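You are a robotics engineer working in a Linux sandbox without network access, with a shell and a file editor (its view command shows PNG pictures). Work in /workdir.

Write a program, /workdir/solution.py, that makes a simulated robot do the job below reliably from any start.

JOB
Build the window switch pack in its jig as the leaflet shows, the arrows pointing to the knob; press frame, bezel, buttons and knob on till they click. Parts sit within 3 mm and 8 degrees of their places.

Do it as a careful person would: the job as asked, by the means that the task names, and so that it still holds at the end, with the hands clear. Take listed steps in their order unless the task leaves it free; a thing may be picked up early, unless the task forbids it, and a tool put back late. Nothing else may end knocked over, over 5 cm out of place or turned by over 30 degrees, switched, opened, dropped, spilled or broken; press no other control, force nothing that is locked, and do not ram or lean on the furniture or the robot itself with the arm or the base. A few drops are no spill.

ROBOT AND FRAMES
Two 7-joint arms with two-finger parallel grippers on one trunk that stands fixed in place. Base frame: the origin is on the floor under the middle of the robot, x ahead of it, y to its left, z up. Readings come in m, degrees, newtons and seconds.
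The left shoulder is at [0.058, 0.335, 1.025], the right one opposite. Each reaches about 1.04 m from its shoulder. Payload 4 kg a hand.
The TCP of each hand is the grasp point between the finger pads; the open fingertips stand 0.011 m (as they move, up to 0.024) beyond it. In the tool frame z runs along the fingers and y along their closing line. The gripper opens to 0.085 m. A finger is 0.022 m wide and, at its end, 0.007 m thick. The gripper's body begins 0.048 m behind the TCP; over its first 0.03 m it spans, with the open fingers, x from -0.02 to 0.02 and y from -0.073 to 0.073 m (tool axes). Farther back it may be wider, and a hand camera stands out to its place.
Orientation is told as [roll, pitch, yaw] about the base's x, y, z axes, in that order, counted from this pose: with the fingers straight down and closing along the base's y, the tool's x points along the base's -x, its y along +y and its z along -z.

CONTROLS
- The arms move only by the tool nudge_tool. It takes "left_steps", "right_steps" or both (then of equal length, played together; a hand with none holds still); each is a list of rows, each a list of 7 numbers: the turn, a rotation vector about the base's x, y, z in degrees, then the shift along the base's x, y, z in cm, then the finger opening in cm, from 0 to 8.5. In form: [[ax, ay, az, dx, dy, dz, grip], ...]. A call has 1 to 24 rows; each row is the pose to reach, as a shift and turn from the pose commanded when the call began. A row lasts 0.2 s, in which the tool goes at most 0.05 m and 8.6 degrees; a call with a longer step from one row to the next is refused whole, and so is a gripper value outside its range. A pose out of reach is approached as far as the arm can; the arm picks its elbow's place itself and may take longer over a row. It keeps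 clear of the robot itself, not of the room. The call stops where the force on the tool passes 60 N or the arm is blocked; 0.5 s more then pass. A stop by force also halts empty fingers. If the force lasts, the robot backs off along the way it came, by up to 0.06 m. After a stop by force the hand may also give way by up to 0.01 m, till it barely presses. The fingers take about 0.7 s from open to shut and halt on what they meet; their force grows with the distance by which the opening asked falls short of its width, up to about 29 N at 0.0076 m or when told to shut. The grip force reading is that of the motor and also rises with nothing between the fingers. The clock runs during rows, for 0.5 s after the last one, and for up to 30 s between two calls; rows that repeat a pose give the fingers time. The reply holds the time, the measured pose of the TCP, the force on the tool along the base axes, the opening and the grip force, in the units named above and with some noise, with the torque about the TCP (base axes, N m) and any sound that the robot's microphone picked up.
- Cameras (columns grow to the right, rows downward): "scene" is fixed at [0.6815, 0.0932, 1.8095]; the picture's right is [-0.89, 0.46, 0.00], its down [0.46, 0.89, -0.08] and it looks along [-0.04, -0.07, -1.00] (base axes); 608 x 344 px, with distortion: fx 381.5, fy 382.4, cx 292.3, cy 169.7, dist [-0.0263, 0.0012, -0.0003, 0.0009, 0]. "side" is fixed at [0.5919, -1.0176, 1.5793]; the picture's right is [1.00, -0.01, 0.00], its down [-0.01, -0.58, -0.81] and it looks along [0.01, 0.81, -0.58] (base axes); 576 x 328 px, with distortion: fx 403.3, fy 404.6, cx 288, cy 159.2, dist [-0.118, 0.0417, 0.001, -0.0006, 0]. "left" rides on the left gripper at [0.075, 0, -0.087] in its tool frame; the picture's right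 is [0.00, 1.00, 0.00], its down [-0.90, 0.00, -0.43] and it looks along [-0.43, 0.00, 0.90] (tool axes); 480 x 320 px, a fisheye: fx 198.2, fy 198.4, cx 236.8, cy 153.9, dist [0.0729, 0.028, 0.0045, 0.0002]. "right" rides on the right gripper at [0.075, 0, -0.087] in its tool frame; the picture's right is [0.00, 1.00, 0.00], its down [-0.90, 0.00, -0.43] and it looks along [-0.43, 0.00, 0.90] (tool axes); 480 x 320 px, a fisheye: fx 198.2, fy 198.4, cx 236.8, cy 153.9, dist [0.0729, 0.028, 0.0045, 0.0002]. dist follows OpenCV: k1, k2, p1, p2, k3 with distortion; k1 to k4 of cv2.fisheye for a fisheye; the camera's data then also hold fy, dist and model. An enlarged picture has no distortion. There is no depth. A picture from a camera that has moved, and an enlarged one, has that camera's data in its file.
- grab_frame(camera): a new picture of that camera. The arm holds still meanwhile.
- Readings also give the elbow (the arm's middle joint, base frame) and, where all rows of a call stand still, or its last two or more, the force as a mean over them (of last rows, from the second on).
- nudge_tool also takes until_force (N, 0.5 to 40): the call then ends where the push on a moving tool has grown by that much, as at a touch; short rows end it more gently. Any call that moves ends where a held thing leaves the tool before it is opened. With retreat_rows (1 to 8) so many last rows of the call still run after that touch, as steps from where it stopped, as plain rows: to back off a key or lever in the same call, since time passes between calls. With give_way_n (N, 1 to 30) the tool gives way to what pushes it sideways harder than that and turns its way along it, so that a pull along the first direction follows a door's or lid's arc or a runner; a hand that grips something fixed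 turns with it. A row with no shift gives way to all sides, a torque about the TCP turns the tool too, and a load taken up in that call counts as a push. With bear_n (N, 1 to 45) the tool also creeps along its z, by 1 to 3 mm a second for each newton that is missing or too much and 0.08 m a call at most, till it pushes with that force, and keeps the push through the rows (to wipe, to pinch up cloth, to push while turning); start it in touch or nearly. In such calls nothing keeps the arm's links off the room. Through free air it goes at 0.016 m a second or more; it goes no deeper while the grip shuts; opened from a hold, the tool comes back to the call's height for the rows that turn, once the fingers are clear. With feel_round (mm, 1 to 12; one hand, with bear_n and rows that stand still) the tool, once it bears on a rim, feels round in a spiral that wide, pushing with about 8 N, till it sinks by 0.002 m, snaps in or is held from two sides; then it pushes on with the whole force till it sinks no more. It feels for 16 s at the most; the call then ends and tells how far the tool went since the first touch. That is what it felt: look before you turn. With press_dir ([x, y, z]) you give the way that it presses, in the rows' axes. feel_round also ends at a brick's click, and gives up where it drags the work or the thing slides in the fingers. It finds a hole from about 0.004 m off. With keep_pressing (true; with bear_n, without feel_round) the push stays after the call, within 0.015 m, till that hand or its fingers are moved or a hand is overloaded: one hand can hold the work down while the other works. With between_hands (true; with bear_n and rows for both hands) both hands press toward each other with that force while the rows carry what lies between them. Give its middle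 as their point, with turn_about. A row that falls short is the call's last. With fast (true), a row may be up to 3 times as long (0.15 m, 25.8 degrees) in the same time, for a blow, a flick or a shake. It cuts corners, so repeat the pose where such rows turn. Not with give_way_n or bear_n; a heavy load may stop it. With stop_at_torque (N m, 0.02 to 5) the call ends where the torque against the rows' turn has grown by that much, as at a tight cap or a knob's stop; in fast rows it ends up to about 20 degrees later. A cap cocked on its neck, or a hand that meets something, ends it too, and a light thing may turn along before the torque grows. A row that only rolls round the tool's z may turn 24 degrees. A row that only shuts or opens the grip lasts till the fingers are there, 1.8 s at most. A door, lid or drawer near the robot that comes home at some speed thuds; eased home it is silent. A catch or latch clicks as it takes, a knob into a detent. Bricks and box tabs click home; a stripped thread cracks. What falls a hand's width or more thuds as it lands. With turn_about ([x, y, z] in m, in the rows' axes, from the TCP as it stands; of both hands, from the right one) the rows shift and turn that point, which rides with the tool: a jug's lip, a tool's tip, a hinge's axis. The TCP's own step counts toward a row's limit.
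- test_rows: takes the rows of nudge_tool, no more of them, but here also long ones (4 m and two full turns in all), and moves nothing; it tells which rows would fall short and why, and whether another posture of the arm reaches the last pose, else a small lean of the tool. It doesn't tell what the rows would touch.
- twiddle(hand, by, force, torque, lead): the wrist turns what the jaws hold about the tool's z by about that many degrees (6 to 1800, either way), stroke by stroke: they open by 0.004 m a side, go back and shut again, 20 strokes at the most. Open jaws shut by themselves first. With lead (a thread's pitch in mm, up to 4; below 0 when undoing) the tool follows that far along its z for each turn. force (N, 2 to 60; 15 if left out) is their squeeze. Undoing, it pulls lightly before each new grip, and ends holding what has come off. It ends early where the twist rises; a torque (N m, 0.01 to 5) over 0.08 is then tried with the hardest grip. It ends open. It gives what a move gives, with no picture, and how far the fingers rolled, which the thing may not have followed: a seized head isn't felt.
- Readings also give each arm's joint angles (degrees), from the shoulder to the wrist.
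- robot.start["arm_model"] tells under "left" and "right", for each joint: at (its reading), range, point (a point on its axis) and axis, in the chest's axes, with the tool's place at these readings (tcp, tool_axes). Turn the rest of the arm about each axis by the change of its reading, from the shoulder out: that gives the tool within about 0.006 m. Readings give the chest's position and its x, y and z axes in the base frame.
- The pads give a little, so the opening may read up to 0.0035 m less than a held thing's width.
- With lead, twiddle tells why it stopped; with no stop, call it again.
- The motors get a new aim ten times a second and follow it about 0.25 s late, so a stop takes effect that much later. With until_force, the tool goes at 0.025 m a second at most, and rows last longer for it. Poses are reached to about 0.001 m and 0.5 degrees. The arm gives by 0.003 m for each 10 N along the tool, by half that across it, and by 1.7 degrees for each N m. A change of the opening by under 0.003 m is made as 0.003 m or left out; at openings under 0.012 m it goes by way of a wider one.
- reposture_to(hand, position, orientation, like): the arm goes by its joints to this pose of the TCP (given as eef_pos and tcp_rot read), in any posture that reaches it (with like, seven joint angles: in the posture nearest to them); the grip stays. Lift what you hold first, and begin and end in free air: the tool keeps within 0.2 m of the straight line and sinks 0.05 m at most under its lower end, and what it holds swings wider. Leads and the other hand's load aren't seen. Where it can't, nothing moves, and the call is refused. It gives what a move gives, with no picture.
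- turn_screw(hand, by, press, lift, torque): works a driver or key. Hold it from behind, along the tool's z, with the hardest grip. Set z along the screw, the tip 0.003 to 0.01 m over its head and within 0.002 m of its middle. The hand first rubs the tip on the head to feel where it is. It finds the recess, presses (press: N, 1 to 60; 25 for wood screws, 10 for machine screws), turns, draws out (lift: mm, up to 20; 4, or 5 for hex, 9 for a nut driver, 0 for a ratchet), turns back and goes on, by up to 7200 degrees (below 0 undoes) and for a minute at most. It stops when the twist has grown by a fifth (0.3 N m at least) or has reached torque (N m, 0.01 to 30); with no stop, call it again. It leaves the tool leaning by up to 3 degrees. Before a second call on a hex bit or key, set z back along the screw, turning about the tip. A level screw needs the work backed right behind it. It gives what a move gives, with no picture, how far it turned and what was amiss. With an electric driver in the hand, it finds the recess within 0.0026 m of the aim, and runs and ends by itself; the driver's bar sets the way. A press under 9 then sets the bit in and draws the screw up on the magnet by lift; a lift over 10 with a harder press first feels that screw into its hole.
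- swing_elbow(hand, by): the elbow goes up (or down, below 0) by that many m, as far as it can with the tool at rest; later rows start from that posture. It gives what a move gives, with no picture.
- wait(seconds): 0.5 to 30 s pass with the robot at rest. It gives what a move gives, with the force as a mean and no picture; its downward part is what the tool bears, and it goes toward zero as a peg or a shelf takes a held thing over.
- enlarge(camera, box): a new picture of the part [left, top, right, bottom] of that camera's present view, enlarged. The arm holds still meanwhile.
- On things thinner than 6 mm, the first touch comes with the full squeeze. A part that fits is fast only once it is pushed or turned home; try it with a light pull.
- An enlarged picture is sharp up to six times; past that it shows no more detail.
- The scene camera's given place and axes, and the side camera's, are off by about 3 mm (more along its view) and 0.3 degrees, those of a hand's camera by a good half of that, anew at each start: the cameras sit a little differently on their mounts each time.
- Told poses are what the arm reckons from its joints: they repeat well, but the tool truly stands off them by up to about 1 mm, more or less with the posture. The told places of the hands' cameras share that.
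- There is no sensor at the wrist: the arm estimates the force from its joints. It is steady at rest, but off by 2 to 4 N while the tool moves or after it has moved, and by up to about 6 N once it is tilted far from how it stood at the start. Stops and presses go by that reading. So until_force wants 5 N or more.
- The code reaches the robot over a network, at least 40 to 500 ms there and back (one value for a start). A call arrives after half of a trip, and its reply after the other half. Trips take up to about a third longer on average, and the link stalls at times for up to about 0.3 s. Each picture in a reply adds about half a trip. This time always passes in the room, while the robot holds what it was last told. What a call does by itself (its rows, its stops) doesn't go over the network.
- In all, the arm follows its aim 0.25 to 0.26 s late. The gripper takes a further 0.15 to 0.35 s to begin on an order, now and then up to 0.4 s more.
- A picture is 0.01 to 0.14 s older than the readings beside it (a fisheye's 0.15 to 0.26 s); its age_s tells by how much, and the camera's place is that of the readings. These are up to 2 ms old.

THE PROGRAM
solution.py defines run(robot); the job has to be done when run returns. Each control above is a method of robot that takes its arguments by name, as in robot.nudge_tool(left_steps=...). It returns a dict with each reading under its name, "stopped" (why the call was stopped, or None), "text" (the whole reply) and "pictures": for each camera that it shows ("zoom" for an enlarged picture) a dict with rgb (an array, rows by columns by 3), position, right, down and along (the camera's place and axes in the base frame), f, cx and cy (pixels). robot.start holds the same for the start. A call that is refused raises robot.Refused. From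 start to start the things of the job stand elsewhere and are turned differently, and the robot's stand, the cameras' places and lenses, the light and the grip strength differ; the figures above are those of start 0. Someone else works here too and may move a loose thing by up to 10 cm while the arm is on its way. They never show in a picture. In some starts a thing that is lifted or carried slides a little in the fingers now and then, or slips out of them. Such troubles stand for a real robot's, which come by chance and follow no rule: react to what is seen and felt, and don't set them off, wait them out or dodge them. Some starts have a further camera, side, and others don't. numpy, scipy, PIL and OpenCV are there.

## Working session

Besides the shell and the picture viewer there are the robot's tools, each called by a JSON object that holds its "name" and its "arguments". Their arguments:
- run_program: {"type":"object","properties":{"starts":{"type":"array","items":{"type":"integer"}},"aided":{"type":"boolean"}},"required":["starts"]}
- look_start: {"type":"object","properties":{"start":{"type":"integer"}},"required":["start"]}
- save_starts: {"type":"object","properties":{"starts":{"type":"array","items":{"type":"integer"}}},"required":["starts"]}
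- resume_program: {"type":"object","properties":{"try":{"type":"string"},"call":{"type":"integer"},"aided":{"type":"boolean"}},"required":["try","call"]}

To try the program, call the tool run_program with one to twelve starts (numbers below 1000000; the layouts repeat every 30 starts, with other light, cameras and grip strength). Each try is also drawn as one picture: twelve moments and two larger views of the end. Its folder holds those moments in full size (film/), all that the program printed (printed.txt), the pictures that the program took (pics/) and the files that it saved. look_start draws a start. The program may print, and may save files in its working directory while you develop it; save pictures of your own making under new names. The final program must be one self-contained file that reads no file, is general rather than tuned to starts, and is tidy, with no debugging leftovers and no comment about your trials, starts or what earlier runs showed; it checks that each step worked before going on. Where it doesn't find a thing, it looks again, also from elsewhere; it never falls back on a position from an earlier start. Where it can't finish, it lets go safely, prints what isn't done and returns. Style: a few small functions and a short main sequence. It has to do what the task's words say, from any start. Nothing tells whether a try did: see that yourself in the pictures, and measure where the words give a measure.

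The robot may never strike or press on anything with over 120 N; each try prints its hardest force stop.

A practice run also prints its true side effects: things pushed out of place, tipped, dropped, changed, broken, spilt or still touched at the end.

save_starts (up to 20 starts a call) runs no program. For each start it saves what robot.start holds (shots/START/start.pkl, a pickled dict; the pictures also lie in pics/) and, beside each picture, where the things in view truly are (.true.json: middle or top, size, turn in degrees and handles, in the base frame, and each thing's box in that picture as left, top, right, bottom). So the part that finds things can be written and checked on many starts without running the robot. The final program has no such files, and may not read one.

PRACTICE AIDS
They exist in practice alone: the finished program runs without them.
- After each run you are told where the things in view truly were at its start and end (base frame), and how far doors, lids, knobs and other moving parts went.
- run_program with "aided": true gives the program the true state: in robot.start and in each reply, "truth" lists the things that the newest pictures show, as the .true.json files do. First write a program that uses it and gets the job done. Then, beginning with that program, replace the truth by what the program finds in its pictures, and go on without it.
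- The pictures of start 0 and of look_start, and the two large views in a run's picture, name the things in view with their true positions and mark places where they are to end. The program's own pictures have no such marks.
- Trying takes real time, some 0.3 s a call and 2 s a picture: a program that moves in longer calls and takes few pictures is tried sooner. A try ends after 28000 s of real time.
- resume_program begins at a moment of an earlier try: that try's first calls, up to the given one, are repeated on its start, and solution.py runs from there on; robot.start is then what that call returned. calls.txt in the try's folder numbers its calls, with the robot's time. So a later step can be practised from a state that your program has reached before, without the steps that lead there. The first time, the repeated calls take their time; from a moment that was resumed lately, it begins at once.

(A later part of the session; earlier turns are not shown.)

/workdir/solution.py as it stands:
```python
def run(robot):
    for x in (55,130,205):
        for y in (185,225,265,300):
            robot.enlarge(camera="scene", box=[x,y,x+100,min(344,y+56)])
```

```bash
cd /workdir; cat > util.py <<'E'
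import json, glob, numpy as np, cv2
from PIL import Image
def load(p):
    d=json.load(open(p.replace('.png','.json')))
    d={k:(np.array(v) if isinstance(v,list) else v) for k,v in d.items()}
    d['rgb']=np.array(Image.open(p).convert('RGB'))
    return d
def project(c,P):
    P=np.asarray(P,float)
    q=(P-c['position'])@np.array([c['right'],c['down'],c['along']]).T
    x=q[...,0]/q[...,2]; y=q[...,1]/q[...,2]
    m=c.get('model')
    if m=='fisheye':
        r=np.hypot(q[...,0],q[...,1]); th=np.arctan2(r,q[...,2]); k=c['dist']
        td=th*(1+k[0]*th**2+k[1]*th**4+k[2]*th**6+k[3]*th**8)
        x=q[...,0]/np.maximum(r,1e-12)*td; y=q[...,1]/np.maximum(r,1e-12)*td
    elif m=='radial':
        k1,k2,p1,p2,k3=c['dist']; r2=x*x+y*y; s=1+k1*r2+k2*r2**2+k3*r2**3
        x,y=x*s+2*p1*x*y+p2*(r2+2*x*x), y*s+p1*(r2+2*y*y)+2*p2*x*y
    return np.stack([c['f']*x+c['cx'], c.get('fy',c['f'])*y+c['cy']],-1)
def ray(c,uv):
    uv=np.asarray(uv,float)
    x=(uv[...,0]-c['cx'])/c['f']; y=(uv[...,1]-c['cy'])/c.get('fy',c['f'])
    d=x[...,None]*c['right']+y[...,None]*c['down']+c['along']
    return d/np.linalg.norm(d,axis=-1,keepdims=True)
def onplane(c,uv,z):
    d=ray(c,uv); t=(z-c['position'][2])/d[...,2]
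    return c['position']+t[...,None]*d
def tri(cs,uvs):
    A=np.zeros((3,3));b=np.zeros(3)
    for c,uv in zip(cs,uvs):
        d=ray(c,np.array(uv,float)); M=np.eye(3)-np.outer(d,d); A+=M; b+=M@c['position']
    return np.linalg.solve(A,b)
def mosaic(cs,P):
    out=np.zeros(P.shape[:2]+(3,),np.uint8); best=np.zeros(P.shape[:2])
    for c in cs:
        uv=project(c,P).astype(np.float32); h,w=c['rgb'].shape[:2]
        m=np.minimum(np.minimum(uv[...,0],w-1-uv[...,0]),np.minimum(uv[...,1],h-1-uv[...,1]))
        im=cv2.remap(c['rgb'],uv[...,0],uv[...,1],cv2.INTER_CUBIC)
        k=m>best; out[k]=im[k]; best[k]=m[k]
    return out
def sheet(ims,cols,path,labels=None):
    h=max(i.shape[0] for i in ims); w=max(i.shape[1] for i in ims)
    rows=(len(ims)+cols-1)//cols
    W=np.zeros((rows*h,cols*w,3),np.uint8)
    for k,m in enumerate(ims):
        if m.ndim==2: m=np.dstack([m]*3)
        m=np.ascontiguousarray(m)
        if labels: m=m.copy(); cv2.putText(m,str(labels[k]),(3,14),0,0.5,(255,255,0),1)
        W[(k//cols)*h:(k//cols)*h+m.shape[0],(k%cols)*w:(k%cols)*w+m.shape[1]]=m
    Image.fromarray(W).save(path)
E
python3 - <<'E'
from util import *
a=load('runs/003_start0/pics/001_zoom.png'); b=load('runs/003_start0/pics/002_zoom.png')
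print({k:v for k,v in a.items() if k!='rgb'})
TR=tri([a,b],[(94,51),(1005-608,146)]); BL=tri([a,b],[(525,207),(753-608,157)])
c=load('runs/003_start0/pics/004_zoom.png')
print(TR,BL)
BR=onplane(b,np.array([877-608,305.]),BL[2]); print(BR)
TL=TR+BL-BR
cs=[load(f) for f in sorted(glob.glob('runs/004_start0/pics/*zoom.png'))]
u,v=np.meshgrid(np.linspace(-.02,1.02,1500),np.linspace(-.02,1.02,1200))
P=TL+u[...,None]*(TR-TL)+v[...,None]*(BL-TL)
print(TL,np.linalg.norm(TR-TL),np.linalg.norm(BL-TL))
Image.fromarray(mosaic(cs,P)).save('my/leaf.png')
E
```

```text
{'position': array([0.6815, 0.0932, 1.8095]), 'right': array([-0.8897,  0.4566,  0.    ]), 'down': array([ 0.4551,  0.8866, -0.0823]), 'along': array([-0.0376, -0.0732, -0.9966]), 'f': 841.2, 'cx': 600.5, 'cy': -44.7, 'age_s': 0.101}
[ 1.13233068 -0.10916659  0.98832225] [0.86945036 0.25251207 0.73288608]
[ 0.99499197 -0.15216322  0.73288608]
[1.00678906 0.2955087  0.98832225] 0.42370129319472766 0.2931864016416225
```

View /workdir/my/leaf.png

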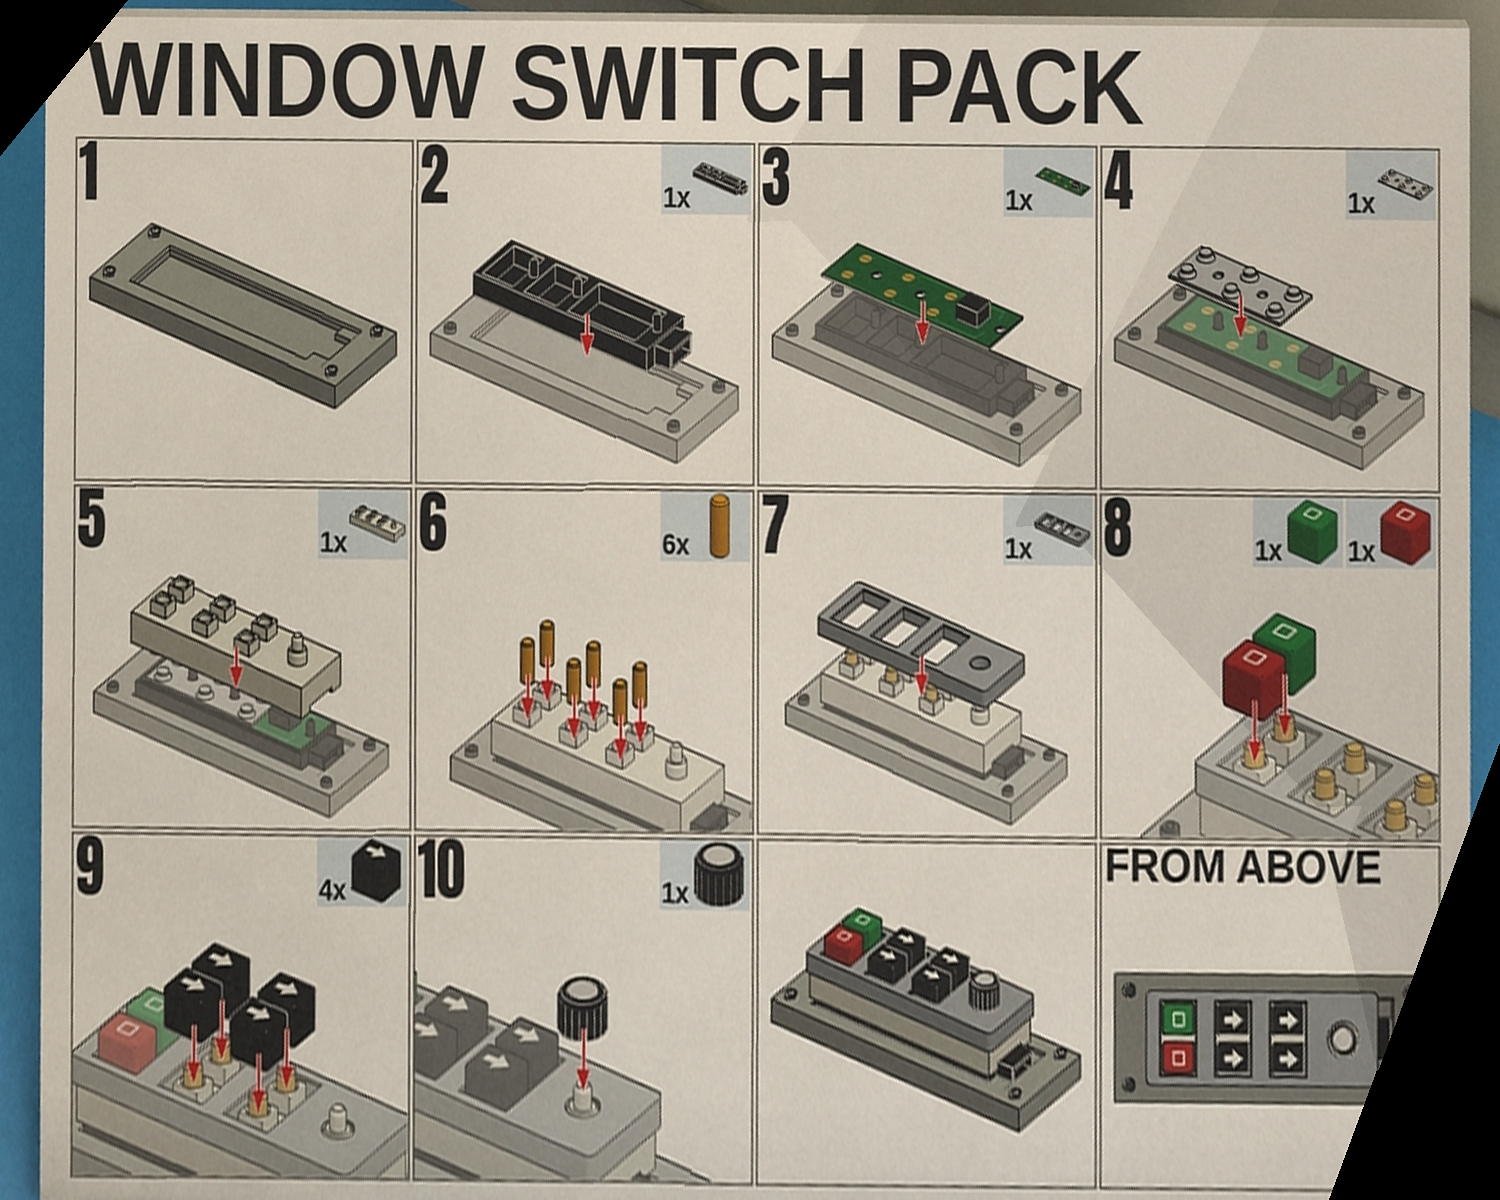

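```bash
cd /workdir; python3 - <<'E'
import json,pickle,numpy as np
for i in range(30):
    s=pickle.load(open(f'shots/{i}/start.pkl','rb'))
    T={}
    for c in s['pictures']:
        for t in json.load(open(f'shots/{i}/pics/000_{c}.true.json'))['things']:
            T[(t['name'],tuple(t['centre']))]=t
    o=f"{i:2d} {'S' if 'side' in s['pictures'] else '-'} "
    for n in ['black base shell','green circuit board','grey keypad','yellow pusher','white guide frame','silver bezel','round mirror knob']:
        l=[t for t in T.values() if t['name']==n]
        if l: t=l[0]; o+=f"|{t['centre'][0]*1e3:.0f} {t['centre'][1]*1e3:.0f} {t['centre'][2]*1e3:.0f} {t['yaw']:.0f}"
        else: o+='|-'
    p=s['pictures']['scene']
    print(o, np.round(p['position'],2), p['rgb'].shape[:2],p['f'], s['pictures']['left']['rgb'].shape[:2], s['pictures']['left'].get('model'),s['pictures']['left']['f'])
names=set()
for i in range(30):
    for c in ['scene','left','right']:
        for t in json.load(open(f'shots/{i}/pics/000_{c}.true.json'))['things']:
            names.add((t['name'],tuple(t['size'])))
for n in sorted(names): print(n)
E
```

```text
 0 S |816 245 734 -87|735 226 740 -100|656 241 737 -100|577 352 736 -95|690 -187 741 -109|792 -182 726 -94|- [0.68 0.09 1.81] (344, 608) 381.5 (320, 480) fisheye 198.2
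 1 S |860 155 734 -81|747 243 740 -93|668 248 737 -93|563 264 736 -89|703 -190 741 -95|847 -180 726 -92|- [ 0.5  -0.23  1.7 ] (344, 608) 395.9 (320, 480) fisheye 198.2
 2 S |818 255 734 -92|747 303 740 -83|667 294 737 -83|571 348 736 -97|674 -198 741 -81|845 -171 726 -67|- [0.36 0.15 1.73] (344, 608) 330.6 (320, 480) fisheye 198.2
 3 S |842 221 734 -102|737 294 740 -86|658 289 737 -86|542 290 736 -78|677 -201 741 -79|824 -88 726 -68|- [0.42 0.19 1.73] (344, 608) 397.2 (320, 480) fisheye 198.2
 4 S |836 237 734 -90|730 238 740 -80|651 226 737 -80|569 344 736 -95|677 -147 741 -103|820 -103 726 -93|- [0.63 0.17 2.12] (344, 608) 467.4 (320, 480) fisheye 198.2
 5 S |865 281 734 -84|740 252 740 -92|660 256 737 -92|551 288 736 -70|698 -174 741 -92|810 -182 726 -64|- [0.45 0.12 1.78] (344, 608) 323.9 (320, 480) fisheye 198.2
 6 S |836 222 734 -100|747 235 740 -93|667 240 737 -93|552 341 736 -72|686 -176 741 -72|832 -171 726 -94|- [ 0.49 -0.13  1.75] (344, 608) 376.9 (320, 480) fisheye 198.2
 7 S |810 298 734 -91|732 262 740 -87|652 259 737 -87|543 309 736 -85|682 -200 741 -97|827 -88 726 -77|- [ 0.5  -0.23  1.73] (344, 608) 360.3 (320, 480) fisheye 198.2
 8 S |837 255 734 -89|754 283 740 -92|674 287 737 -92|603 289 736 -85|700 -149 741 -80|821 -106 726 -81|- [0.41 0.02 1.76] (344, 608) 389.6 (320, 480) fisheye 198.2
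 9 S |817 204 734 -97|741 282 740 -91|661 284 737 -91|556 260 736 -87|695 -209 741 -80|798 -147 726 -75|- [0.47 0.22 1.71] (344, 608) 367.4 (320, 480) fisheye 198.2
10 S |804 287 734 -91|738 276 740 -90|658 277 737 -90|560 343 736 -85|692 -215 741 -81|836 -136 726 -110|- [ 0.52 -0.21  1.73] (344, 608) 362.3 (320, 480) fisheye 198.2
11 S |835 199 734 -74|741 298 740 -81|662 286 737 -81|553 340 736 -95|674 -171 741 -95|861 -192 726 -72|- [0.36 0.23 1.72] (344, 608) 332.3 (320, 480) fisheye 198.2
12 S |811 184 734 -94|734 292 740 -94|654 298 737 -94|547 225 736 -87|704 -179 741 -81|815 -140 726 -92|- [0.27 0.05 1.67] (344, 608) 380.2 (320, 480) fisheye 198.2
13 S |814 235 734 -99|724 254 740 -87|644 250 737 -87|565 262 736 -91|687 -205 741 -101|824 -83 726 -86|- [0.41 0.18 1.71] (344, 608) 358.1 (320, 480) fisheye 198.2
14 S |826 245 734 -90|742 258 740 -105|665 280 737 -105|549 312 736 -91|694 -200 741 -101|814 -138 726 -83|- [0.35 0.24 1.71] (344, 608) 342.2 (320, 480) fisheye 198.2
15 S |861 147 734 -84|750 275 740 -91|670 277 737 -91|545 331 736 -83|702 -176 741 -102|797 -183 726 -96|- [ 0.46 -0.16  1.74] (344, 608) 384.9 (320, 480) fisheye 198.2
16 S |843 221 734 -96|730 249 740 -95|650 257 737 -95|555 298 736 -86|696 -221 741 -77|839 -198 726 -104|- [ 0.46 -0.05  1.74] (344, 608) 381.3 (320, 480) fisheye 198.2
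17 S |836 135 734 -70|727 225 740 -86|647 220 737 -86|580 318 736 -91|706 -183 741 -98|861 -137 726 -88|- [0.55 0.34 1.7 ] (344, 608) 408.3 (320, 480) fisheye 198.2
18 S |831 260 734 -88|742 237 740 -84|662 230 737 -84|557 323 736 -94|678 -157 741 -89|779 -131 726 -96|- [0.33 0.23 1.69] (344, 608) 379.6 (320, 480) fisheye 198.2
19 S |848 194 734 -83|739 248 740 -77|661 231 737 -77|552 325 736 -85|693 -158 741 -106|859 -106 726 -79|- [0.51 0.06 1.76] (344, 608) 319.0 (320, 480) fisheye 198.2
20 S |858 301 734 -86|743 222 740 -101|664 238 737 -101|599 326 736 -94|711 -208 741 -93|826 -195 726 -83|- [0.41 0.06 1.78] (344, 608) 394.4 (320, 480) fisheye 198.2
21 S |844 253 734 -87|748 288 740 -93|669 293 737 -93|566 337 736 -76|684 -199 741 -102|801 -150 726 -100|- [ 0.49 -0.2   1.73] (344, 608) 356.9 (320, 480) fisheye 198.2
22 S |832 204 734 -81|741 269 740 -85|661 263 737 -85|552 305 736 -81|688 -182 741 -107|829 -139 726 -78|- [0.53 0.21 1.76] (344, 608) 428.4 (320, 480) fisheye 198.2
23 S |832 240 734 -93|752 250 740 -85|672 244 737 -85|572 328 736 -96|714 -219 741 -93|823 -126 726 -92|- [ 0.47 -0.01  1.78] (344, 608) 376.9 (320, 480) fisheye 198.2
24 S |838 194 734 -93|736 234 740 -98|657 247 737 -98|587 348 736 -90|690 -182 741 -82|852 -185 726 -90|- [0.46 0.2  1.73] (344, 608) 327.9 (320, 480) fisheye 198.2
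25 S |826 286 734 -107|737 267 740 -90|657 268 737 -90|590 340 736 -103|693 -167 741 -84|842 -194 726 -83|- [ 0.55 -0.21  1.75] (344, 608) 341.5 (320, 480) fisheye 198.2
26 S |833 168 734 -90|745 234 740 -105|668 256 737 -105|589 318 736 -100|698 -214 741 -95|830 -144 726 -85|593 -260 728 -110 [ 0.51 -0.27  1.66] (344, 608) 383.0 (320, 480) fisheye 198.2
27 S |807 235 734 -90|722 256 740 -89|642 255 737 -89|539 343 736 -75|704 -218 741 -87|869 -180 726 -93|- [0.53 0.04 1.78] (344, 608) 371.8 (320, 480) fisheye 198.2
28 S |842 228 734 -90|755 241 740 -85|676 235 737 -85|614 273 736 -119|711 -196 741 -89|825 -165 726 -101|- [ 0.34 -0.12  2.08] (344, 608) 467.4 (320, 480) fisheye 198.2
29 S |822 287 734 -84|739 272 740 -97|659 282 737 -97|599 309 736 -95|693 -223 741 -94|807 -154 726 -77|- [0.46 0.05 1.79] (344, 608) 377.5 (320, 480) fisheye 198.2
('black base shell', (0.164, 0.046, 0.028))
('black window button', (0.022, 0.019, 0.021))
('green circuit board', (0.144, 0.043, 0.013))
('green unlock button', (0.022, 0.019, 0.021))
('grey keypad', (0.096, 0.04, 0.006))
('red lock button', (0.022, 0.019, 0.021))
('round mirror knob', (0.022, 0.022, 0.016))
('silver bezel', (0.16, 0.056, 0.013))
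('white guide frame', (0.155, 0.051, 0.042))
('yellow pusher', (0.009, 0.009, 0.027))
```

View /workdir/my/s1.png

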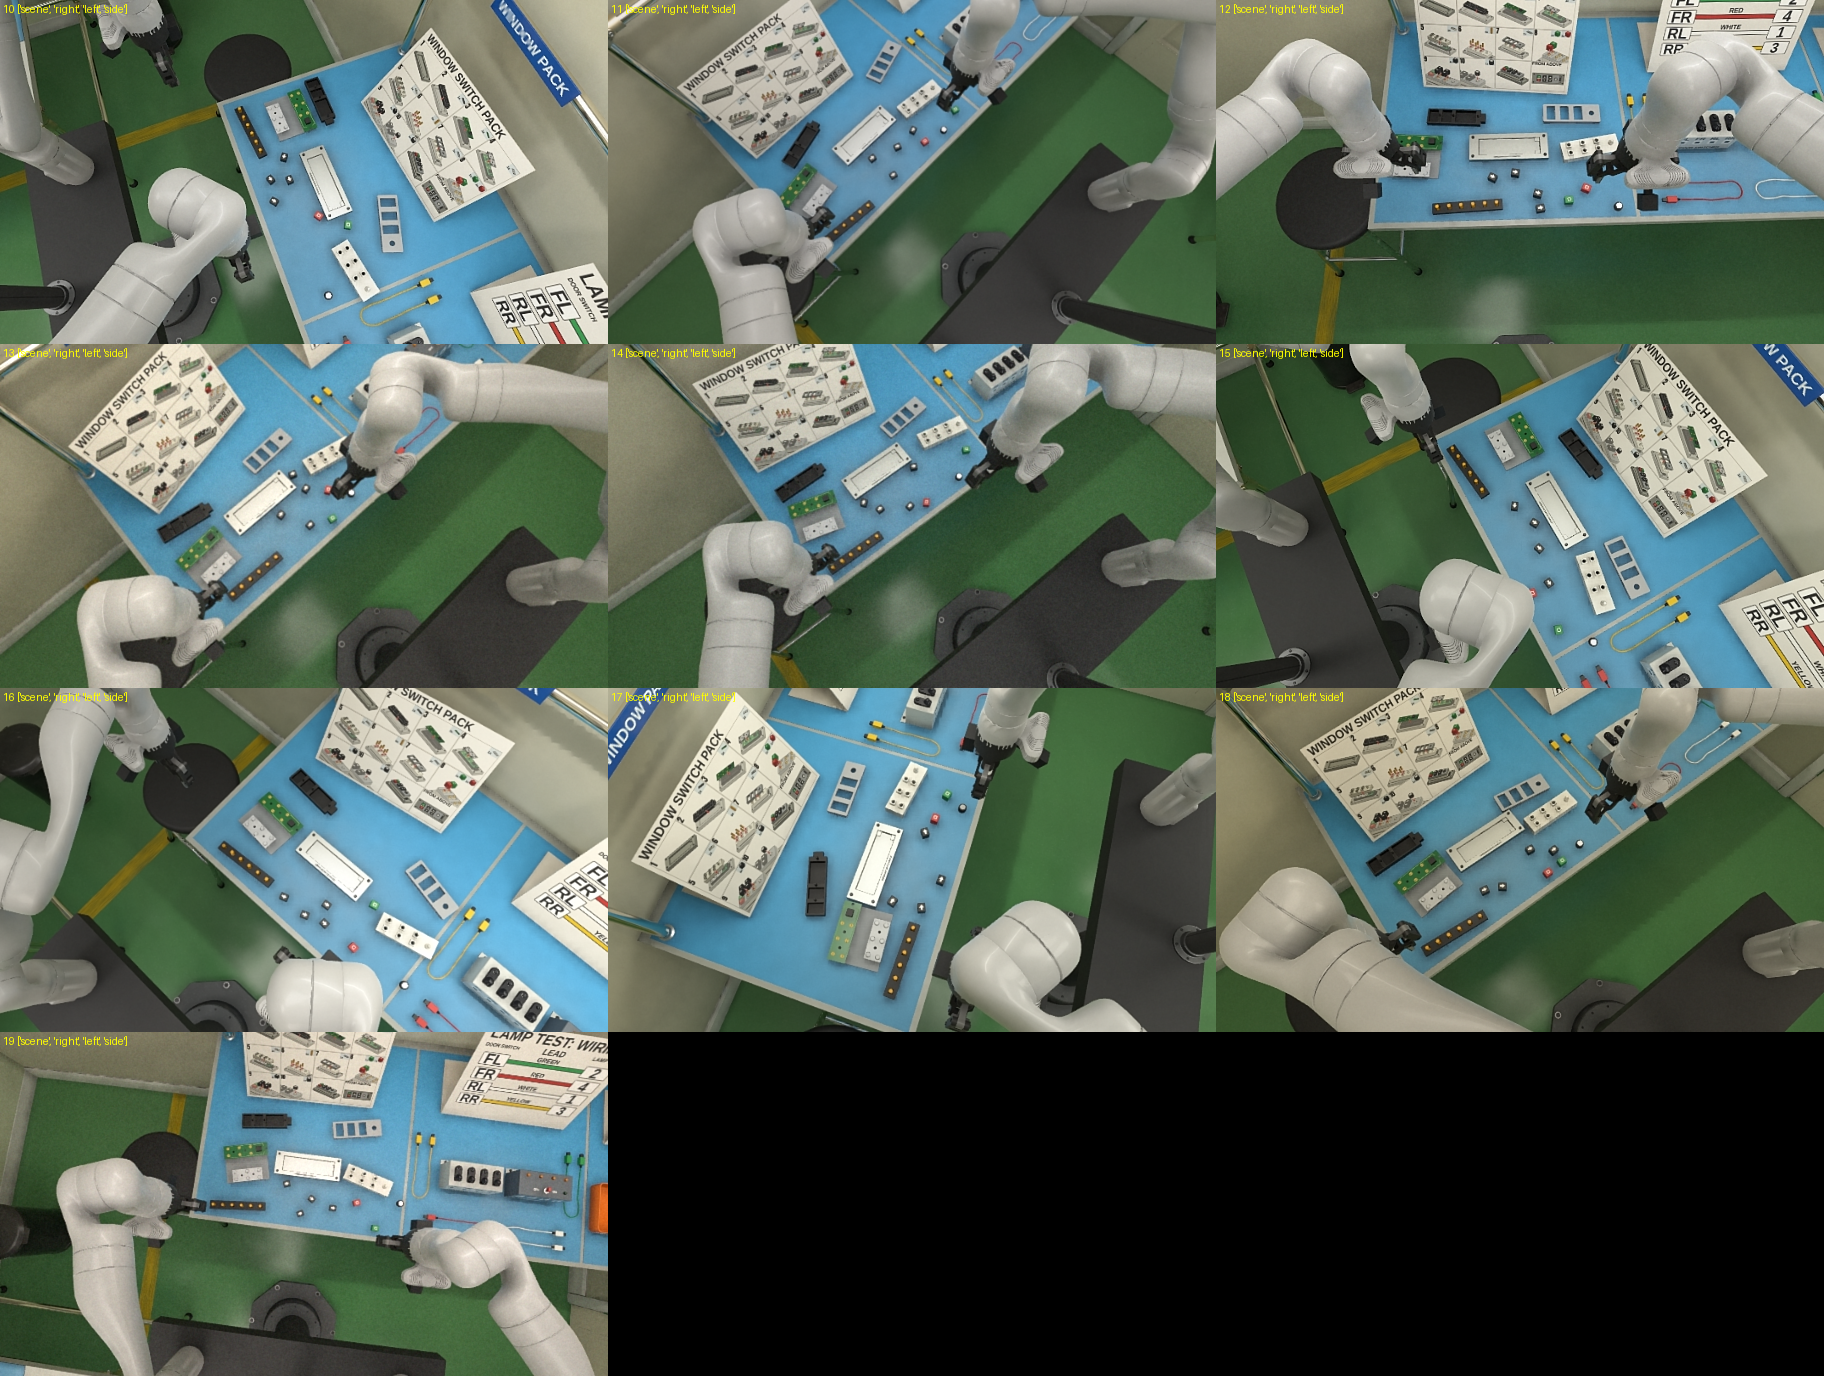

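```bash
cd /workdir; python3 - <<'E'
import json,pickle,numpy as np
B={}
for i in range(30):
    s=pickle.load(open(f'shots/{i}/start.pkl','rb'))
    for c in s['pictures']:
        for t in json.load(open(f'shots/{i}/pics/000_{c}.true.json'))['things']:
            B.setdefault(t['name'],set()).add(tuple(t['centre'][:2])+(t['yaw'],))
    if i<8: print(s['left_eef_pos'],s['left_tcp_rot'],s['left_joint angles'],s['right_eef_pos'],s['right_tcp_rot'],s['right_joint angles'],s['chest position'])
for k,v in B.items():
    v=np.array(list(v)); print(k,len(v),v.min(0),v.max(0))
E
cat > lib0.py <<'E'
import numpy as np
from scipy.spatial.transform import Rotation as Rot
R0=np.diag([-1.,1,-1])
def tool_R(heading, lean):
    """heading: direction (deg) of the tool's x (camera side) ; lean: fingers point that way by lean deg"""
    return (Rot.from_euler('z',heading-180,degrees=True)*Rot.from_euler('y',lean,degrees=True)).as_matrix()@R0
class Arm:
    def __init__(s,robot,hand):
        s.robot,s.hand=robot,hand; s.take(robot.start); s.grip=min(8.5,robot.start[hand+'_gripper_width']*100)
    def take(s,r):
        s.r=r; s.p=np.array(r[s.hand+'_eef_pos']); s.R=Rot.from_euler('xyz',r[s.hand+'_tcp_rot'],degrees=True).as_matrix()@R0
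    def rows(s,p,R,grip,step=0.04,via=None):
        rv=Rot.from_matrix(R@s.R.T).as_rotvec(degrees=True)
        if via is not None and np.linalg.norm(rv)>120 and rv[2]*via<0: rv=rv*(1-360/np.linalg.norm(rv))
        d=(np.array(p)-s.p)
        n=int(max(1,np.ceil(np.linalg.norm(d)/step),np.ceil(np.linalg.norm(rv)/8.3)))
        return [[*map(float,rv*k/n),*map(float,d*100*k/n),float(grip)] for k in range(1,n+1)]
    def move(s,p=None,R=None,grip=None,step=0.04,via=None,**kw):
        p=s.p if p is None else np.array(p,float); R=s.R if R is None else R
        if grip is not None: s.grip=grip
        while True:
            rows=s.rows(p,R,s.grip,step,via)
            r=s.robot.nudge_tool(**{s.hand+'_steps':rows[:24]},**kw); s.take(r)
            if r['stopped'] or len(rows)<=24: break
        e=Rot.from_matrix(R@s.R.T).as_rotvec(degrees=True)
        print(s.hand,'t',r['t'],'err',np.round((p-s.p)*1e3,1),np.round(e,1),r[s.hand+'_joint angles'],r[s.hand+'_ft_force'],r['stopped'],list(r.get('pictures',{})))
        return r
CAM=np.array([0.075,0,-0.087]); AL=np.array([-0.43,0,0.903])
def look_pose(target,heading,lean,dist):
    R=tool_R(heading,lean)
    return np.array(target)-R@(CAM+AL*dist),R
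E
cat lib0.py > solution.py; cat >> solution.py <<'E'
def run(robot):
    L=Arm(robot,'left'); Rr=Arm(robot,'right')
    print(tool_R(0,25))
    Rr.move([0.40,-0.35,1.0],tool_R(90,20))
    L.move([0.55,0.25,0.95],tool_R(-90,20))
    for tgt,h,l,d in [((0.715,0.04,0.74),-90,25,0.22),((0.715,0.04,0.74),-45,25,0.22),((0.715,0.04,0.74),0,25,0.22),((0.816,0.245,0.74),0,35,0.2),((0.735,0.226,0.74),0,25,0.2),((0.656,0.241,0.74),0,25,0.2)]:
        p,R=look_pose(tgt,h,l,d)
        r=L.move(p,R)
        r=robot.grab_frame(camera='left')
        r=robot.enlarge(camera='left',box=[140,90,332,218])
        print({a:(b.shape if a=='rgb' else b) for a,b in r['pictures']['zoom'].items()})
    r=robot.enlarge(camera='left',box=[197,170,277,223])
    print({a:(b.shape if a=='rgb' else b) for a,b in r['pictures']['zoom'].items()})
    print(r['text'])
E
```

```text
[0.4863, 0.2429, 1.0147] [0.1, -0.1, 0.0] [-26.0, 29.9, -59.3, 88.0, 26.2, 77.0, 144.1] [0.4327, -0.1559, 1.0672] [0.0, 0.0, 0.0] [-6.3, 19.1, -43.8, 85.1, 13.2, 81.2, 142.1] [-0.0, -0.0001, 1.0247]
[0.5348, 0.3265, 0.9681] [-0.1, 0.0, 0.0] [29.1, 30.8, 45.8, 88.3, -23.0, 70.7, -159.6] [0.4401, -0.1359, 1.0422] [0.1, -0.1, 0.0] [-0.2, 21.0, -38.8, 86.3, 13.3, 77.2, 140.3] [-0.0, -0.0001, 1.0247]
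[0.4571, 0.2938, 1.0253] [-0.1, 0.0, -0.2] [-42.1, 30.0, -73.0, 93.1, 29.1, 78.8, 145.6] [0.5206, -0.1556, 0.9703] [0.0, 0.0, 0.0] [-2.6, 33.9, -39.2, 82.1, 21.8, 71.7, 141.4] [0.0, 0.0001, 1.0248]
[0.5796, 0.3726, 0.977] [-0.1, -0.1, 0.1] [20.2, 36.3, 45.0, 77.2, -25.6, 76.7, -155.1] [0.5025, -0.2069, 1.0364] [0.1, 0.0, -0.1] [-20.0, 33.2, -61.4, 80.3, 28.9, 83.1, 139.3] [0.0001, -0.0001, 1.0249]
[0.4898, 0.235, 1.031] [0.0, 0.1, 0.0] [-8.6, 21.9, -30.4, 85.3, 11.2, 75.9, 157.3] [0.5318, -0.1104, 1.0193] [0.0, 0.0, 0.0] [7.5, 33.8, -32.1, 69.9, 17.4, 80.9, 142.2] [0.0001, 0.0001, 1.0248]
[0.5221, 0.3476, 1.0688] [0.0, -0.2, 0.0] [36.5, 30.1, 66.5, 78.0, -27.4, 89.0, -152.7] [0.5285, -0.1248, 1.0238] [0.1, 0.0, 0.1] [2.3, 33.9, -39.0, 71.2, 20.7, 81.7, 140.8] [-0.0003, -0.0, 1.0248]
[0.55, 0.3515, 0.992] [0.0, 0.0, 0.0] [-37.4, 43.4, -68.3, 79.6, 40.0, 83.1, 150.4] [0.4461, -0.1124, 1.0653] [0.0, 0.0, 0.0] [9.5, 21.0, -29.3, 79.9, 10.2, 81.7, 141.4] [0.0001, -0.0, 1.0248]
[0.4776, 0.2594, 1.0584] [0.1, 0.0, 0.0] [-28.5, 25.5, -58.4, 84.1, 21.8, 82.4, 149.7] [0.5175, -0.1672, 1.0432] [0.1, -0.1, -0.1] [-6.3, 31.1, -45.0, 74.2, 21.6, 83.2, 143.0] [0.0001, 0.0001, 1.025]
black base shell 30 [   0.804    0.135 -107.   ] [  0.865   0.301 -70.   ]
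green circuit board 30 [   0.722    0.222 -105.   ] [  0.755   0.303 -77.   ]
grey keypad 30 [   0.642    0.22  -105.   ] [  0.676   0.298 -77.   ]
yellow pusher 177 [ 5.39e-01  7.50e-02 -1.19e+02] [  0.616   0.352 -70.   ]
white guide frame 30 [   0.674   -0.223 -109.   ] [  0.714  -0.147 -72.   ]
silver bezel 30 [   0.779   -0.198 -110.   ] [  0.869  -0.083 -64.   ]
red lock button 30 [   0.536   -0.188 -116.   ] [ 7.34e-01 -1.70e-02 -4.30e+01]
green unlock button 30 [   0.529   -0.258 -135.   ] [  0.724  -0.08  -57.   ]
black window button 92 [ 5.47e-01 -1.21e-01 -1.27e+02] [  0.715   0.152 -48.   ]
round mirror knob 1 [   0.593   -0.26  -110.   ] [   0.593   -0.26  -110.   ]
```

{"name": "run_program", "arguments": {"starts": [0]}}

```text
start 0: the program ran to its end; ended at 18 s after 21 calls; force stops 0; side effects: none; picture: runs/005_start0/film.png
truly, at the start (base frame, m): black base shell middle [0.816, 0.245, 0.734], turned -87.0 degrees; green circuit board middle [0.735, 0.226, 0.74], turned -100.0 degrees; grey keypad middle [0.656, 0.241, 0.737], turned -100.0 degrees; yellow pusher middle [0.577, 0.352, 0.736], turned -95.0 degrees; yellow pusher middle [0.574, 0.322, 0.736], turned -95.0 degrees; yellow pusher middle [0.572, 0.292, 0.736], turned -95.0 degrees; yellow pusher middle [0.569, 0.262, 0.736], turned -95.0 degrees; yellow pusher middle [0.567, 0.232, 0.736], turned -95.0 degrees; yellow pusher middle [0.565, 0.202, 0.736], turned -95.0 degrees; white guide frame middle [0.69, -0.187, 0.741], turned -109.0 degrees; silver bezel middle [0.792, -0.182, 0.726], turned -94.0 degrees; red lock button middle [0.536, -0.108, 0.73], turned -55.0 degrees; green unlock button middle [0.529, -0.181, 0.73], turned -93.0 degrees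; black window button middle [0.657, 0.038, 0.73], turned -57.0 degrees; black window button middle [0.568, 0.092, 0.73], turned -48.0 degrees; black window button middle [0.591, -0.021, 0.73], turned -115.0 degrees
truly, at the end (base frame, m): black base shell middle [0.816, 0.245, 0.734], turned -87.0 degrees; green circuit board middle [0.735, 0.226, 0.74], turned -100.0 degrees; grey keypad middle [0.656, 0.241, 0.737], turned -100.0 degrees; yellow pusher middle [0.572, 0.292, 0.736], turned -95.0 degrees; yellow pusher middle [0.569, 0.262, 0.736], turned -95.0 degrees; yellow pusher middle [0.567, 0.232, 0.736], turned -95.0 degrees; yellow pusher middle [0.565, 0.202, 0.736], turned -95.0 degrees; white guide frame middle [0.69, -0.187, 0.741], turned -109.0 degrees; silver bezel middle [0.792, -0.182, 0.726], turned -94.0 degrees; red lock button middle [0.536, -0.108, 0.73], turned -55.0 degrees; green unlock button middle [0.529, -0.181, 0.73], turned -93.0 degrees; black window button middle [0.657, 0.038, 0.73], turned -57.0 degrees; black window button middle [0.568, 0.092, 0.73], turned -48.0 degrees; black window button middle [0.591, -0.021, 0.73], turned -115.0 degrees; black window button middle [0.584, -0.092, 0.73], turned -81.0 degrees; round mirror knob middle [0.543, -0.238, 0.728], turned -87.0 degrees
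6, 46.1, 5.6, 66.4, 73.9] [-3.1, 1.6, 0.8] None []
{'position': array([0.7143, 0.0372, 0.9606]), 'right': array([-1.    ,  0.0026, -0.0011]), 'down': array([0.0025, 1.    , 0.0099]), 'along': array([ 0.0011,  0.0099, -1.    ]), 'f': 452.8, 'cx': 242.0, 'cy': 239.6, 'age_s': 0.204, 'rgb': (480, 480, 3)}
left t 10.0 err [ 0.3  0.1 -0.2] [ 0.1  0.  -0.2] [10.1, 48.8, -14.8, 76.6, -0.1, 33.0, 27.2] [-2.4, -0.7, 1.1] None []
{'position': array([0.716 , 0.0388, 0.9611]), 'right': array([-7.062e-01, -7.080e-01,  6.000e-04]), 'down': array([-0.708 ,  0.7062,  0.0096]), 'along': array([-0.0073,  0.0064, -1.    ]), 'f': 452.8, 'cx': 242.0, 'cy': 239.6, 'age_s': 0.231, 'rgb': (480, 480, 3)}
left t 11.9 err [-0.6 -0.6  0.3] [0.  0.3 0.1] [40.7, 48.8, 19.8, 76.8, -4.2, 33.9, -27.2] [-1.2, 1.1, 0.9] None []
{'position': array([0.7164, 0.0397, 0.9607]), 'right': array([-6.e-04, -1.e+00,  5.e-04]), 'down': array([-1.e+00,  6.e-04,  7.e-03]), 'along': array([-7.e-03, -5.e-04, -1.e+00]), 'f': 452.8, 'cx': 242.0, 'cy': 239.6, 'age_s': 0.232, 'rgb': (480, 480, 3)}
left t 14.6 err [ 1.2  1.2 -0. ] [ 0.1 -0.4  0.1] [13.6, 49.2, 8.1, 85.9, -2.2, 11.0, -8.2] [0.2, -0.6, 2.3] None []
{'position': array([0.7825, 0.2435, 0.9384]), 'right': array([-1.7e-03, -1.0e+00,  4.0e-04]), 'down': array([-0.9876,  0.0017, -0.1567]), 'along': array([ 1.567e-01, -7.000e-04, -9.877e-01]), 'f': 452.8, 'cx': 242.0, 'cy': 239.6, 'age_s': 0.224, 'rgb': (480, 480, 3)}
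left t 16.5 err [-0.8 -0.6 -0.1] [-0.4  0.   0. ] [16.6, 44.7, 8.7, 88.4, -2.3, 22.8, -9.6] [-1.4, -0.5, 1.2] None []
{'position': array([0.7379, 0.2256, 0.941 ]), 'right': array([-0.0012, -1.    , -0.0073]), 'down': array([-1.    ,  0.0012,  0.0109]), 'along': array([-0.0109,  0.0073, -0.9999]), 'f': 452.8, 'cx': 242.0, 'cy': 239.6, 'age_s': 0.209, 'rgb': (480, 480, 3)}
left t 17.9 err [ 0.2 -0.2 -0.2] [0.4 0.3 0.1] [16.8, 37.1, 8.2, 106.2, -2.2, 12.2, -9.3] [-0.1, 0.8, 0.6] None []
{'position': array([0.6577, 0.2416, 0.9409]), 'right': array([-8.0e-04, -1.0e+00,  3.8e-03]), 'down': array([-1.e+00,  9.e-04,  7.e-03]), 'along': array([-0.007 , -0.0038, -1.    ]), 'f': 452.8, 'cx': 242.0, 'cy': 239.6, 'age_s': 0.221, 'rgb': (480, 480, 3)}
{'position': array([0.6574, 0.2416, 0.9407]), 'right': array([-6.0e-04, -1.0e+00,  4.4e-03]), 'down': array([-1.e+00,  7.e-04,  8.e-03]), 'along': array([-0.008 , -0.0044, -1.    ]), 'f': 1139.3, 'cx': 238.8, 'cy': -13.5, 'age_s': 0.221, 'rgb': (480, 480, 3)}
5.75 times; it has an f, cx and cy of its own
```

```bash
cd /workdir; head -12 runs/005_start0/printed.txt | cut -c1-250; tail -30 runs/005_start0/printed.txt | grep -v position| cut -c1-250|tail -5; python3 - <<'E'
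from util import *
fs=sorted(glob.glob('runs/005_start0/pics/*zoom.png'))
sheet([load(f)['rgb'] for f in fs]+[load(sorted(glob.glob('runs/005_start0/pics/*left.png'))[-1])['rgb']],4,'my/a.png')
E
```

```text
[[ 9.06307787e-01  1.22464680e-16  4.22618262e-01]
 [ 1.10990693e-16 -1.00000000e+00  5.17558102e-17]
 [ 4.22618262e-01  0.00000000e+00 -9.06307787e-01]]
right t 3.0 err [ 0.2  0.5 -0.4] [-0.2 -0.1  0.2] [-38.2, 13.0, -21.3, 105.5, -15.6, 69.3, 113.5] [-0.5, -1.8, 1.1] None []
left t 5.9 err [-0.2 -0.5  0.2] [-0.1 -0.1  0.1] [-26.2, 36.2, -38.6, 86.3, 2.1, 61.9, 83.0] [-2.9, 0.8, -0.9] None []
left t 7.9 err [-0.2  0.4 -0.3] [0.  0.2 0. ] [0.8, 64.8, -32.6, 46.1, 5.6, 66.4, 73.9] [-3.1, 1.6, 0.8] None []
{'position': array([0.7143, 0.0372, 0.9606]), 'right': array([-1.    ,  0.0026, -0.0011]), 'down': array([0.0025, 1.    , 0.0099]), 'along': array([ 0.0011,  0.0099, -1.    ]), 'f': 452.8, 'cx': 242.0, 'cy': 239.6, 'age_s': 0.204, 'rgb': (480, 480, 3
left t 10.0 err [ 0.3  0.1 -0.2] [ 0.1  0.  -0.2] [10.1, 48.8, -14.8, 76.6, -0.1, 33.0, 27.2] [-2.4, -0.7, 1.1] None []
{'position': array([0.716 , 0.0388, 0.9611]), 'right': array([-7.062e-01, -7.080e-01,  6.000e-04]), 'down': array([-0.708 ,  0.7062,  0.0096]), 'along': array([-0.0073,  0.0064, -1.    ]), 'f': 452.8, 'cx': 242.0, 'cy': 239.6, 'age_s': 0.231, 'rgb': 
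left t 11.9 err [-0.6 -0.6  0.3] [0.  0.3 0.1] [40.7, 48.8, 19.8, 76.8, -4.2, 33.9, -27.2] [-1.2, 1.1, 0.9] None []
{'position': array([0.7164, 0.0397, 0.9607]), 'right': array([-6.e-04, -1.e+00,  5.e-04]), 'down': array([-1.e+00,  6.e-04,  7.e-03]), 'along': array([-7.e-03, -5.e-04, -1.e+00]), 'f': 452.8, 'cx': 242.0, 'cy': 239.6, 'age_s': 0.232, 'rgb': (480, 480
left t 14.6 err [ 1.2  1.2 -0. ] [ 0.1 -0.4  0.1] [13.6, 49.2, 8.1, 85.9, -2.2, 11.0, -8.2] [0.2, -0.6, 2.3] None []
left t 11.9 err [-0.6 -0.6  0.3] [0.  0.3 0.1] [40.7, 48.8, 19.8, 76.8, -4.2, 33.9, -27.2] [-1.2, 1.1, 0.9] None []
left t 14.6 err [ 1.2  1.2 -0. ] [ 0.1 -0.4  0.1] [13.6, 49.2, 8.1, 85.9, -2.2, 11.0, -8.2] [0.2, -0.6, 2.3] None []
left t 16.5 err [-0.8 -0.6 -0.1] [-0.4  0.   0. ] [16.6, 44.7, 8.7, 88.4, -2.3, 22.8, -9.6] [-1.4, -0.5, 1.2] None []
left t 17.9 err [ 0.2 -0.2 -0.2] [0.4 0.3 0.1] [16.8, 37.1, 8.2, 106.2, -2.2, 12.2, -9.3] [-0.1, 0.8, 0.6] None []
5.75 times; it has an f, cx and cy of its own
```

View /workdir/my/a.png

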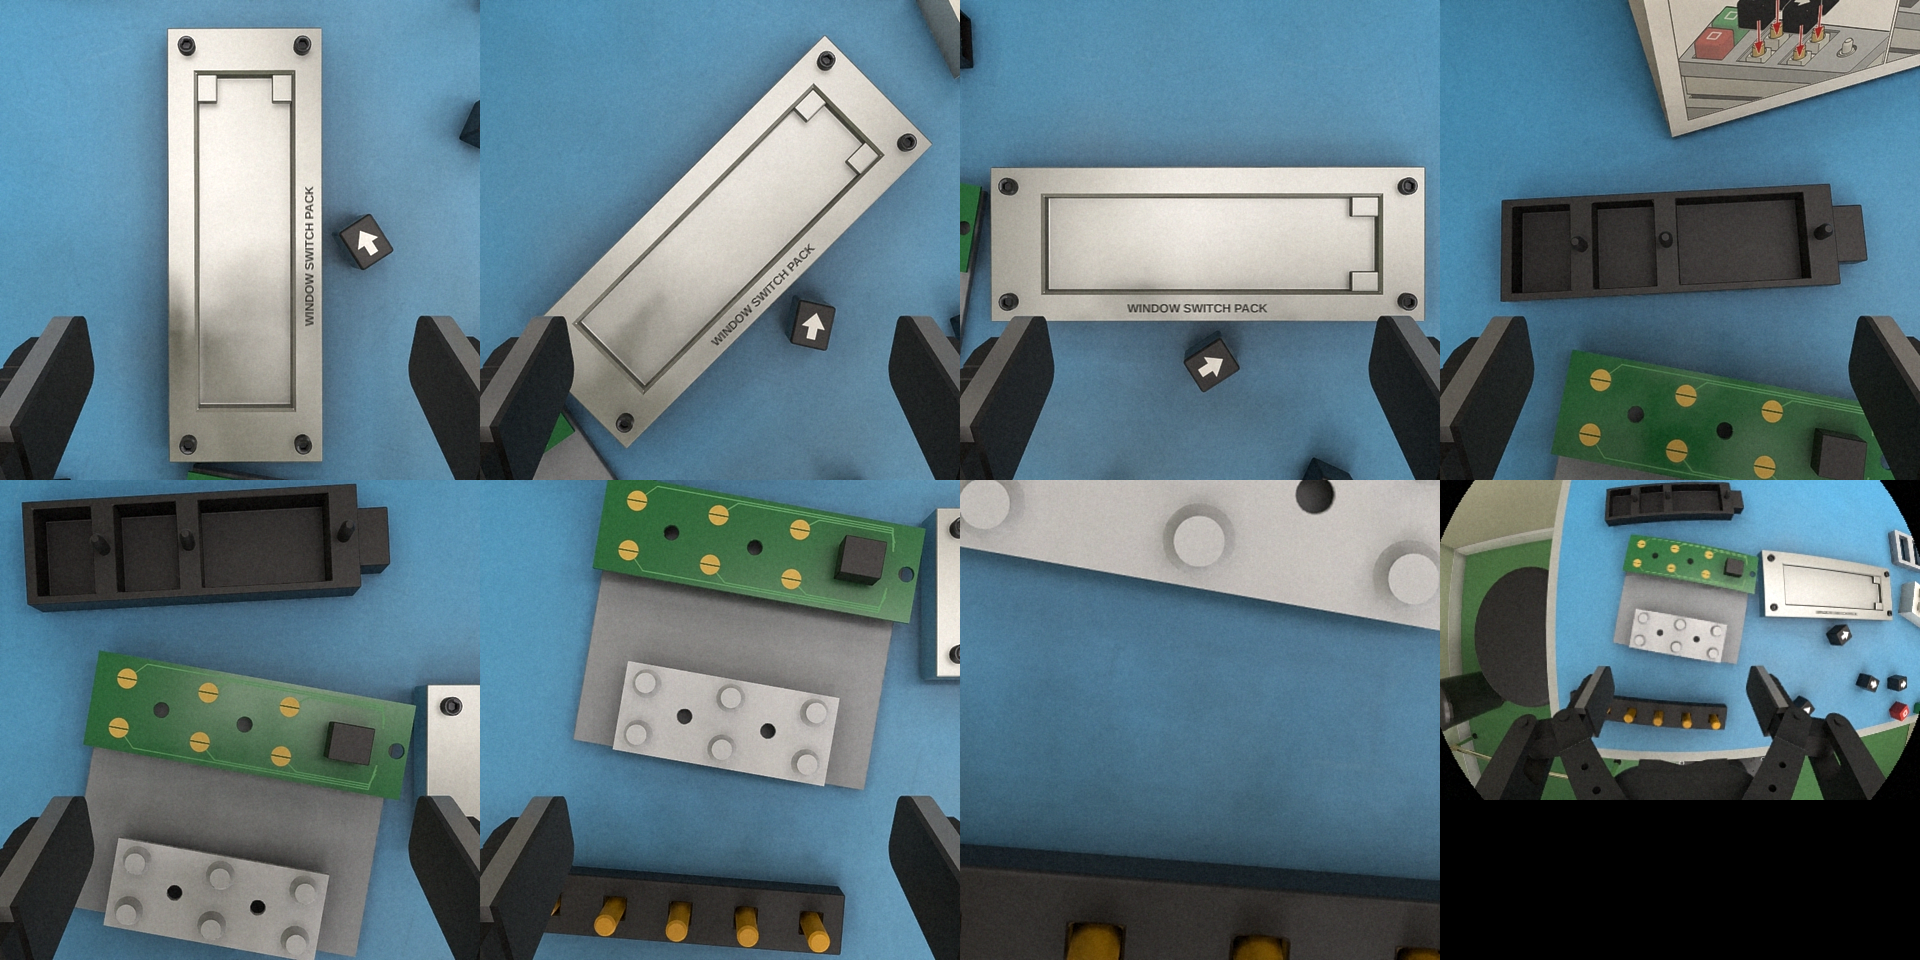

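```bash
cd /workdir; cat lib0.py > solution.py; cat >> solution.py <<'E'
def run(robot):
    L=Arm(robot,'left'); Rr=Arm(robot,'right')
    Rr.move([0.40,-0.35,1.0],tool_R(90,20))
    L.move([0.55,0.25,0.95],tool_R(-90,20))
    def shots(A,l):
        for name,tgt,h,le,d,half in l:
            p,R=look_pose(tgt,h,le,d)
            r=A.move(p,R)
            robot.wait(seconds=0.5)
            r=robot.enlarge(camera=A.hand,box=[237-half,154-half,237+half,154+half]); print('PIC',name,h,le,d)
    J=(0.715,0.04,0.735)
    shots(L,[('jig',J,-90,25,0.24,90),('jig',J,-90,5,0.24,90),('jig',J,-45,10,0.24,90),('jig',J,0,45,0.24,90),('jig',J,0,25,0.24,90),('jig',J,45,35,0.24,90),('jig',J,-60,50,0.24,90),
      ('jigend',(0.715,-0.03,0.735),-30,45,0.2,50),
      ('shell',(0.816,0.245,0.735),0,45,0.22,80),('shell',(0.816,0.245,0.735),0,28,0.22,80),('shell',(0.816,0.245,0.735),-45,40,0.22,80),('shell',(0.816,0.245,0.735),45,40,0.22,80),
      ('board',(0.735,0.226,0.735),45,25,0.2,80),('board',(0.735,0.226,0.735),0,25,0.2,80),('board',(0.735,0.226,0.735),0,50,0.22,80),('board',(0.735,0.226,0.735),-80,45,0.22,80),
      ('keypad',(0.656,0.241,0.735),-90,25,0.2,60),('keypad',(0.656,0.241,0.735),-90,60,0.24,70),('keypad',(0.656,0.241,0.735),-90,-10,0.2,70),('keypad',(0.656,0.241,0.735),0,0,0.2,60),
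      ('push',(0.57,0.277,0.735),0,0,0.2,90),('push',(0.57,0.277,0.735),0,25,0.2,90),('push',(0.57,0.277,0.735),-90,25,0.2,90),('push',(0.57,0.277,0.735),-90,-10,0.2,40)])
    L.move([0.45,0.4,1.0],tool_R(-90,20))
    F=(0.69,-0.187,0.75); B=(0.792,-0.182,0.73)
    shots(Rr,[('frame',F,90,25,0.22,80),('frame',F,90,-5,0.22,80),('frame',F,90,55,0.24,80),('frame',F,0,25,0.22,80),('frame',F,0,5,0.22,80),('frame',F,0,50,0.24,80),
      ('bezel',B,0,25,0.22,80),('bezel',B,0,48,0.24,80),('bezel',B,45,35,0.22,80),('bezel',B,-30,35,0.22,80),
      ('btn',(0.536,-0.108,0.73),0,25,0.18,40),('btn',(0.536,-0.108,0.73),0,-10,0.18,40),('btn',(0.584,-0.092,0.73),0,25,0.18,40),('btn',(0.584,-0.092,0.73),90,-10,0.18,40),
      ('knob',(0.543,-0.238,0.73),90,25,0.18,40),('knob',(0.543,-0.238,0.73),90,-10,0.18,40)])
E
```

```text
(no output)
```

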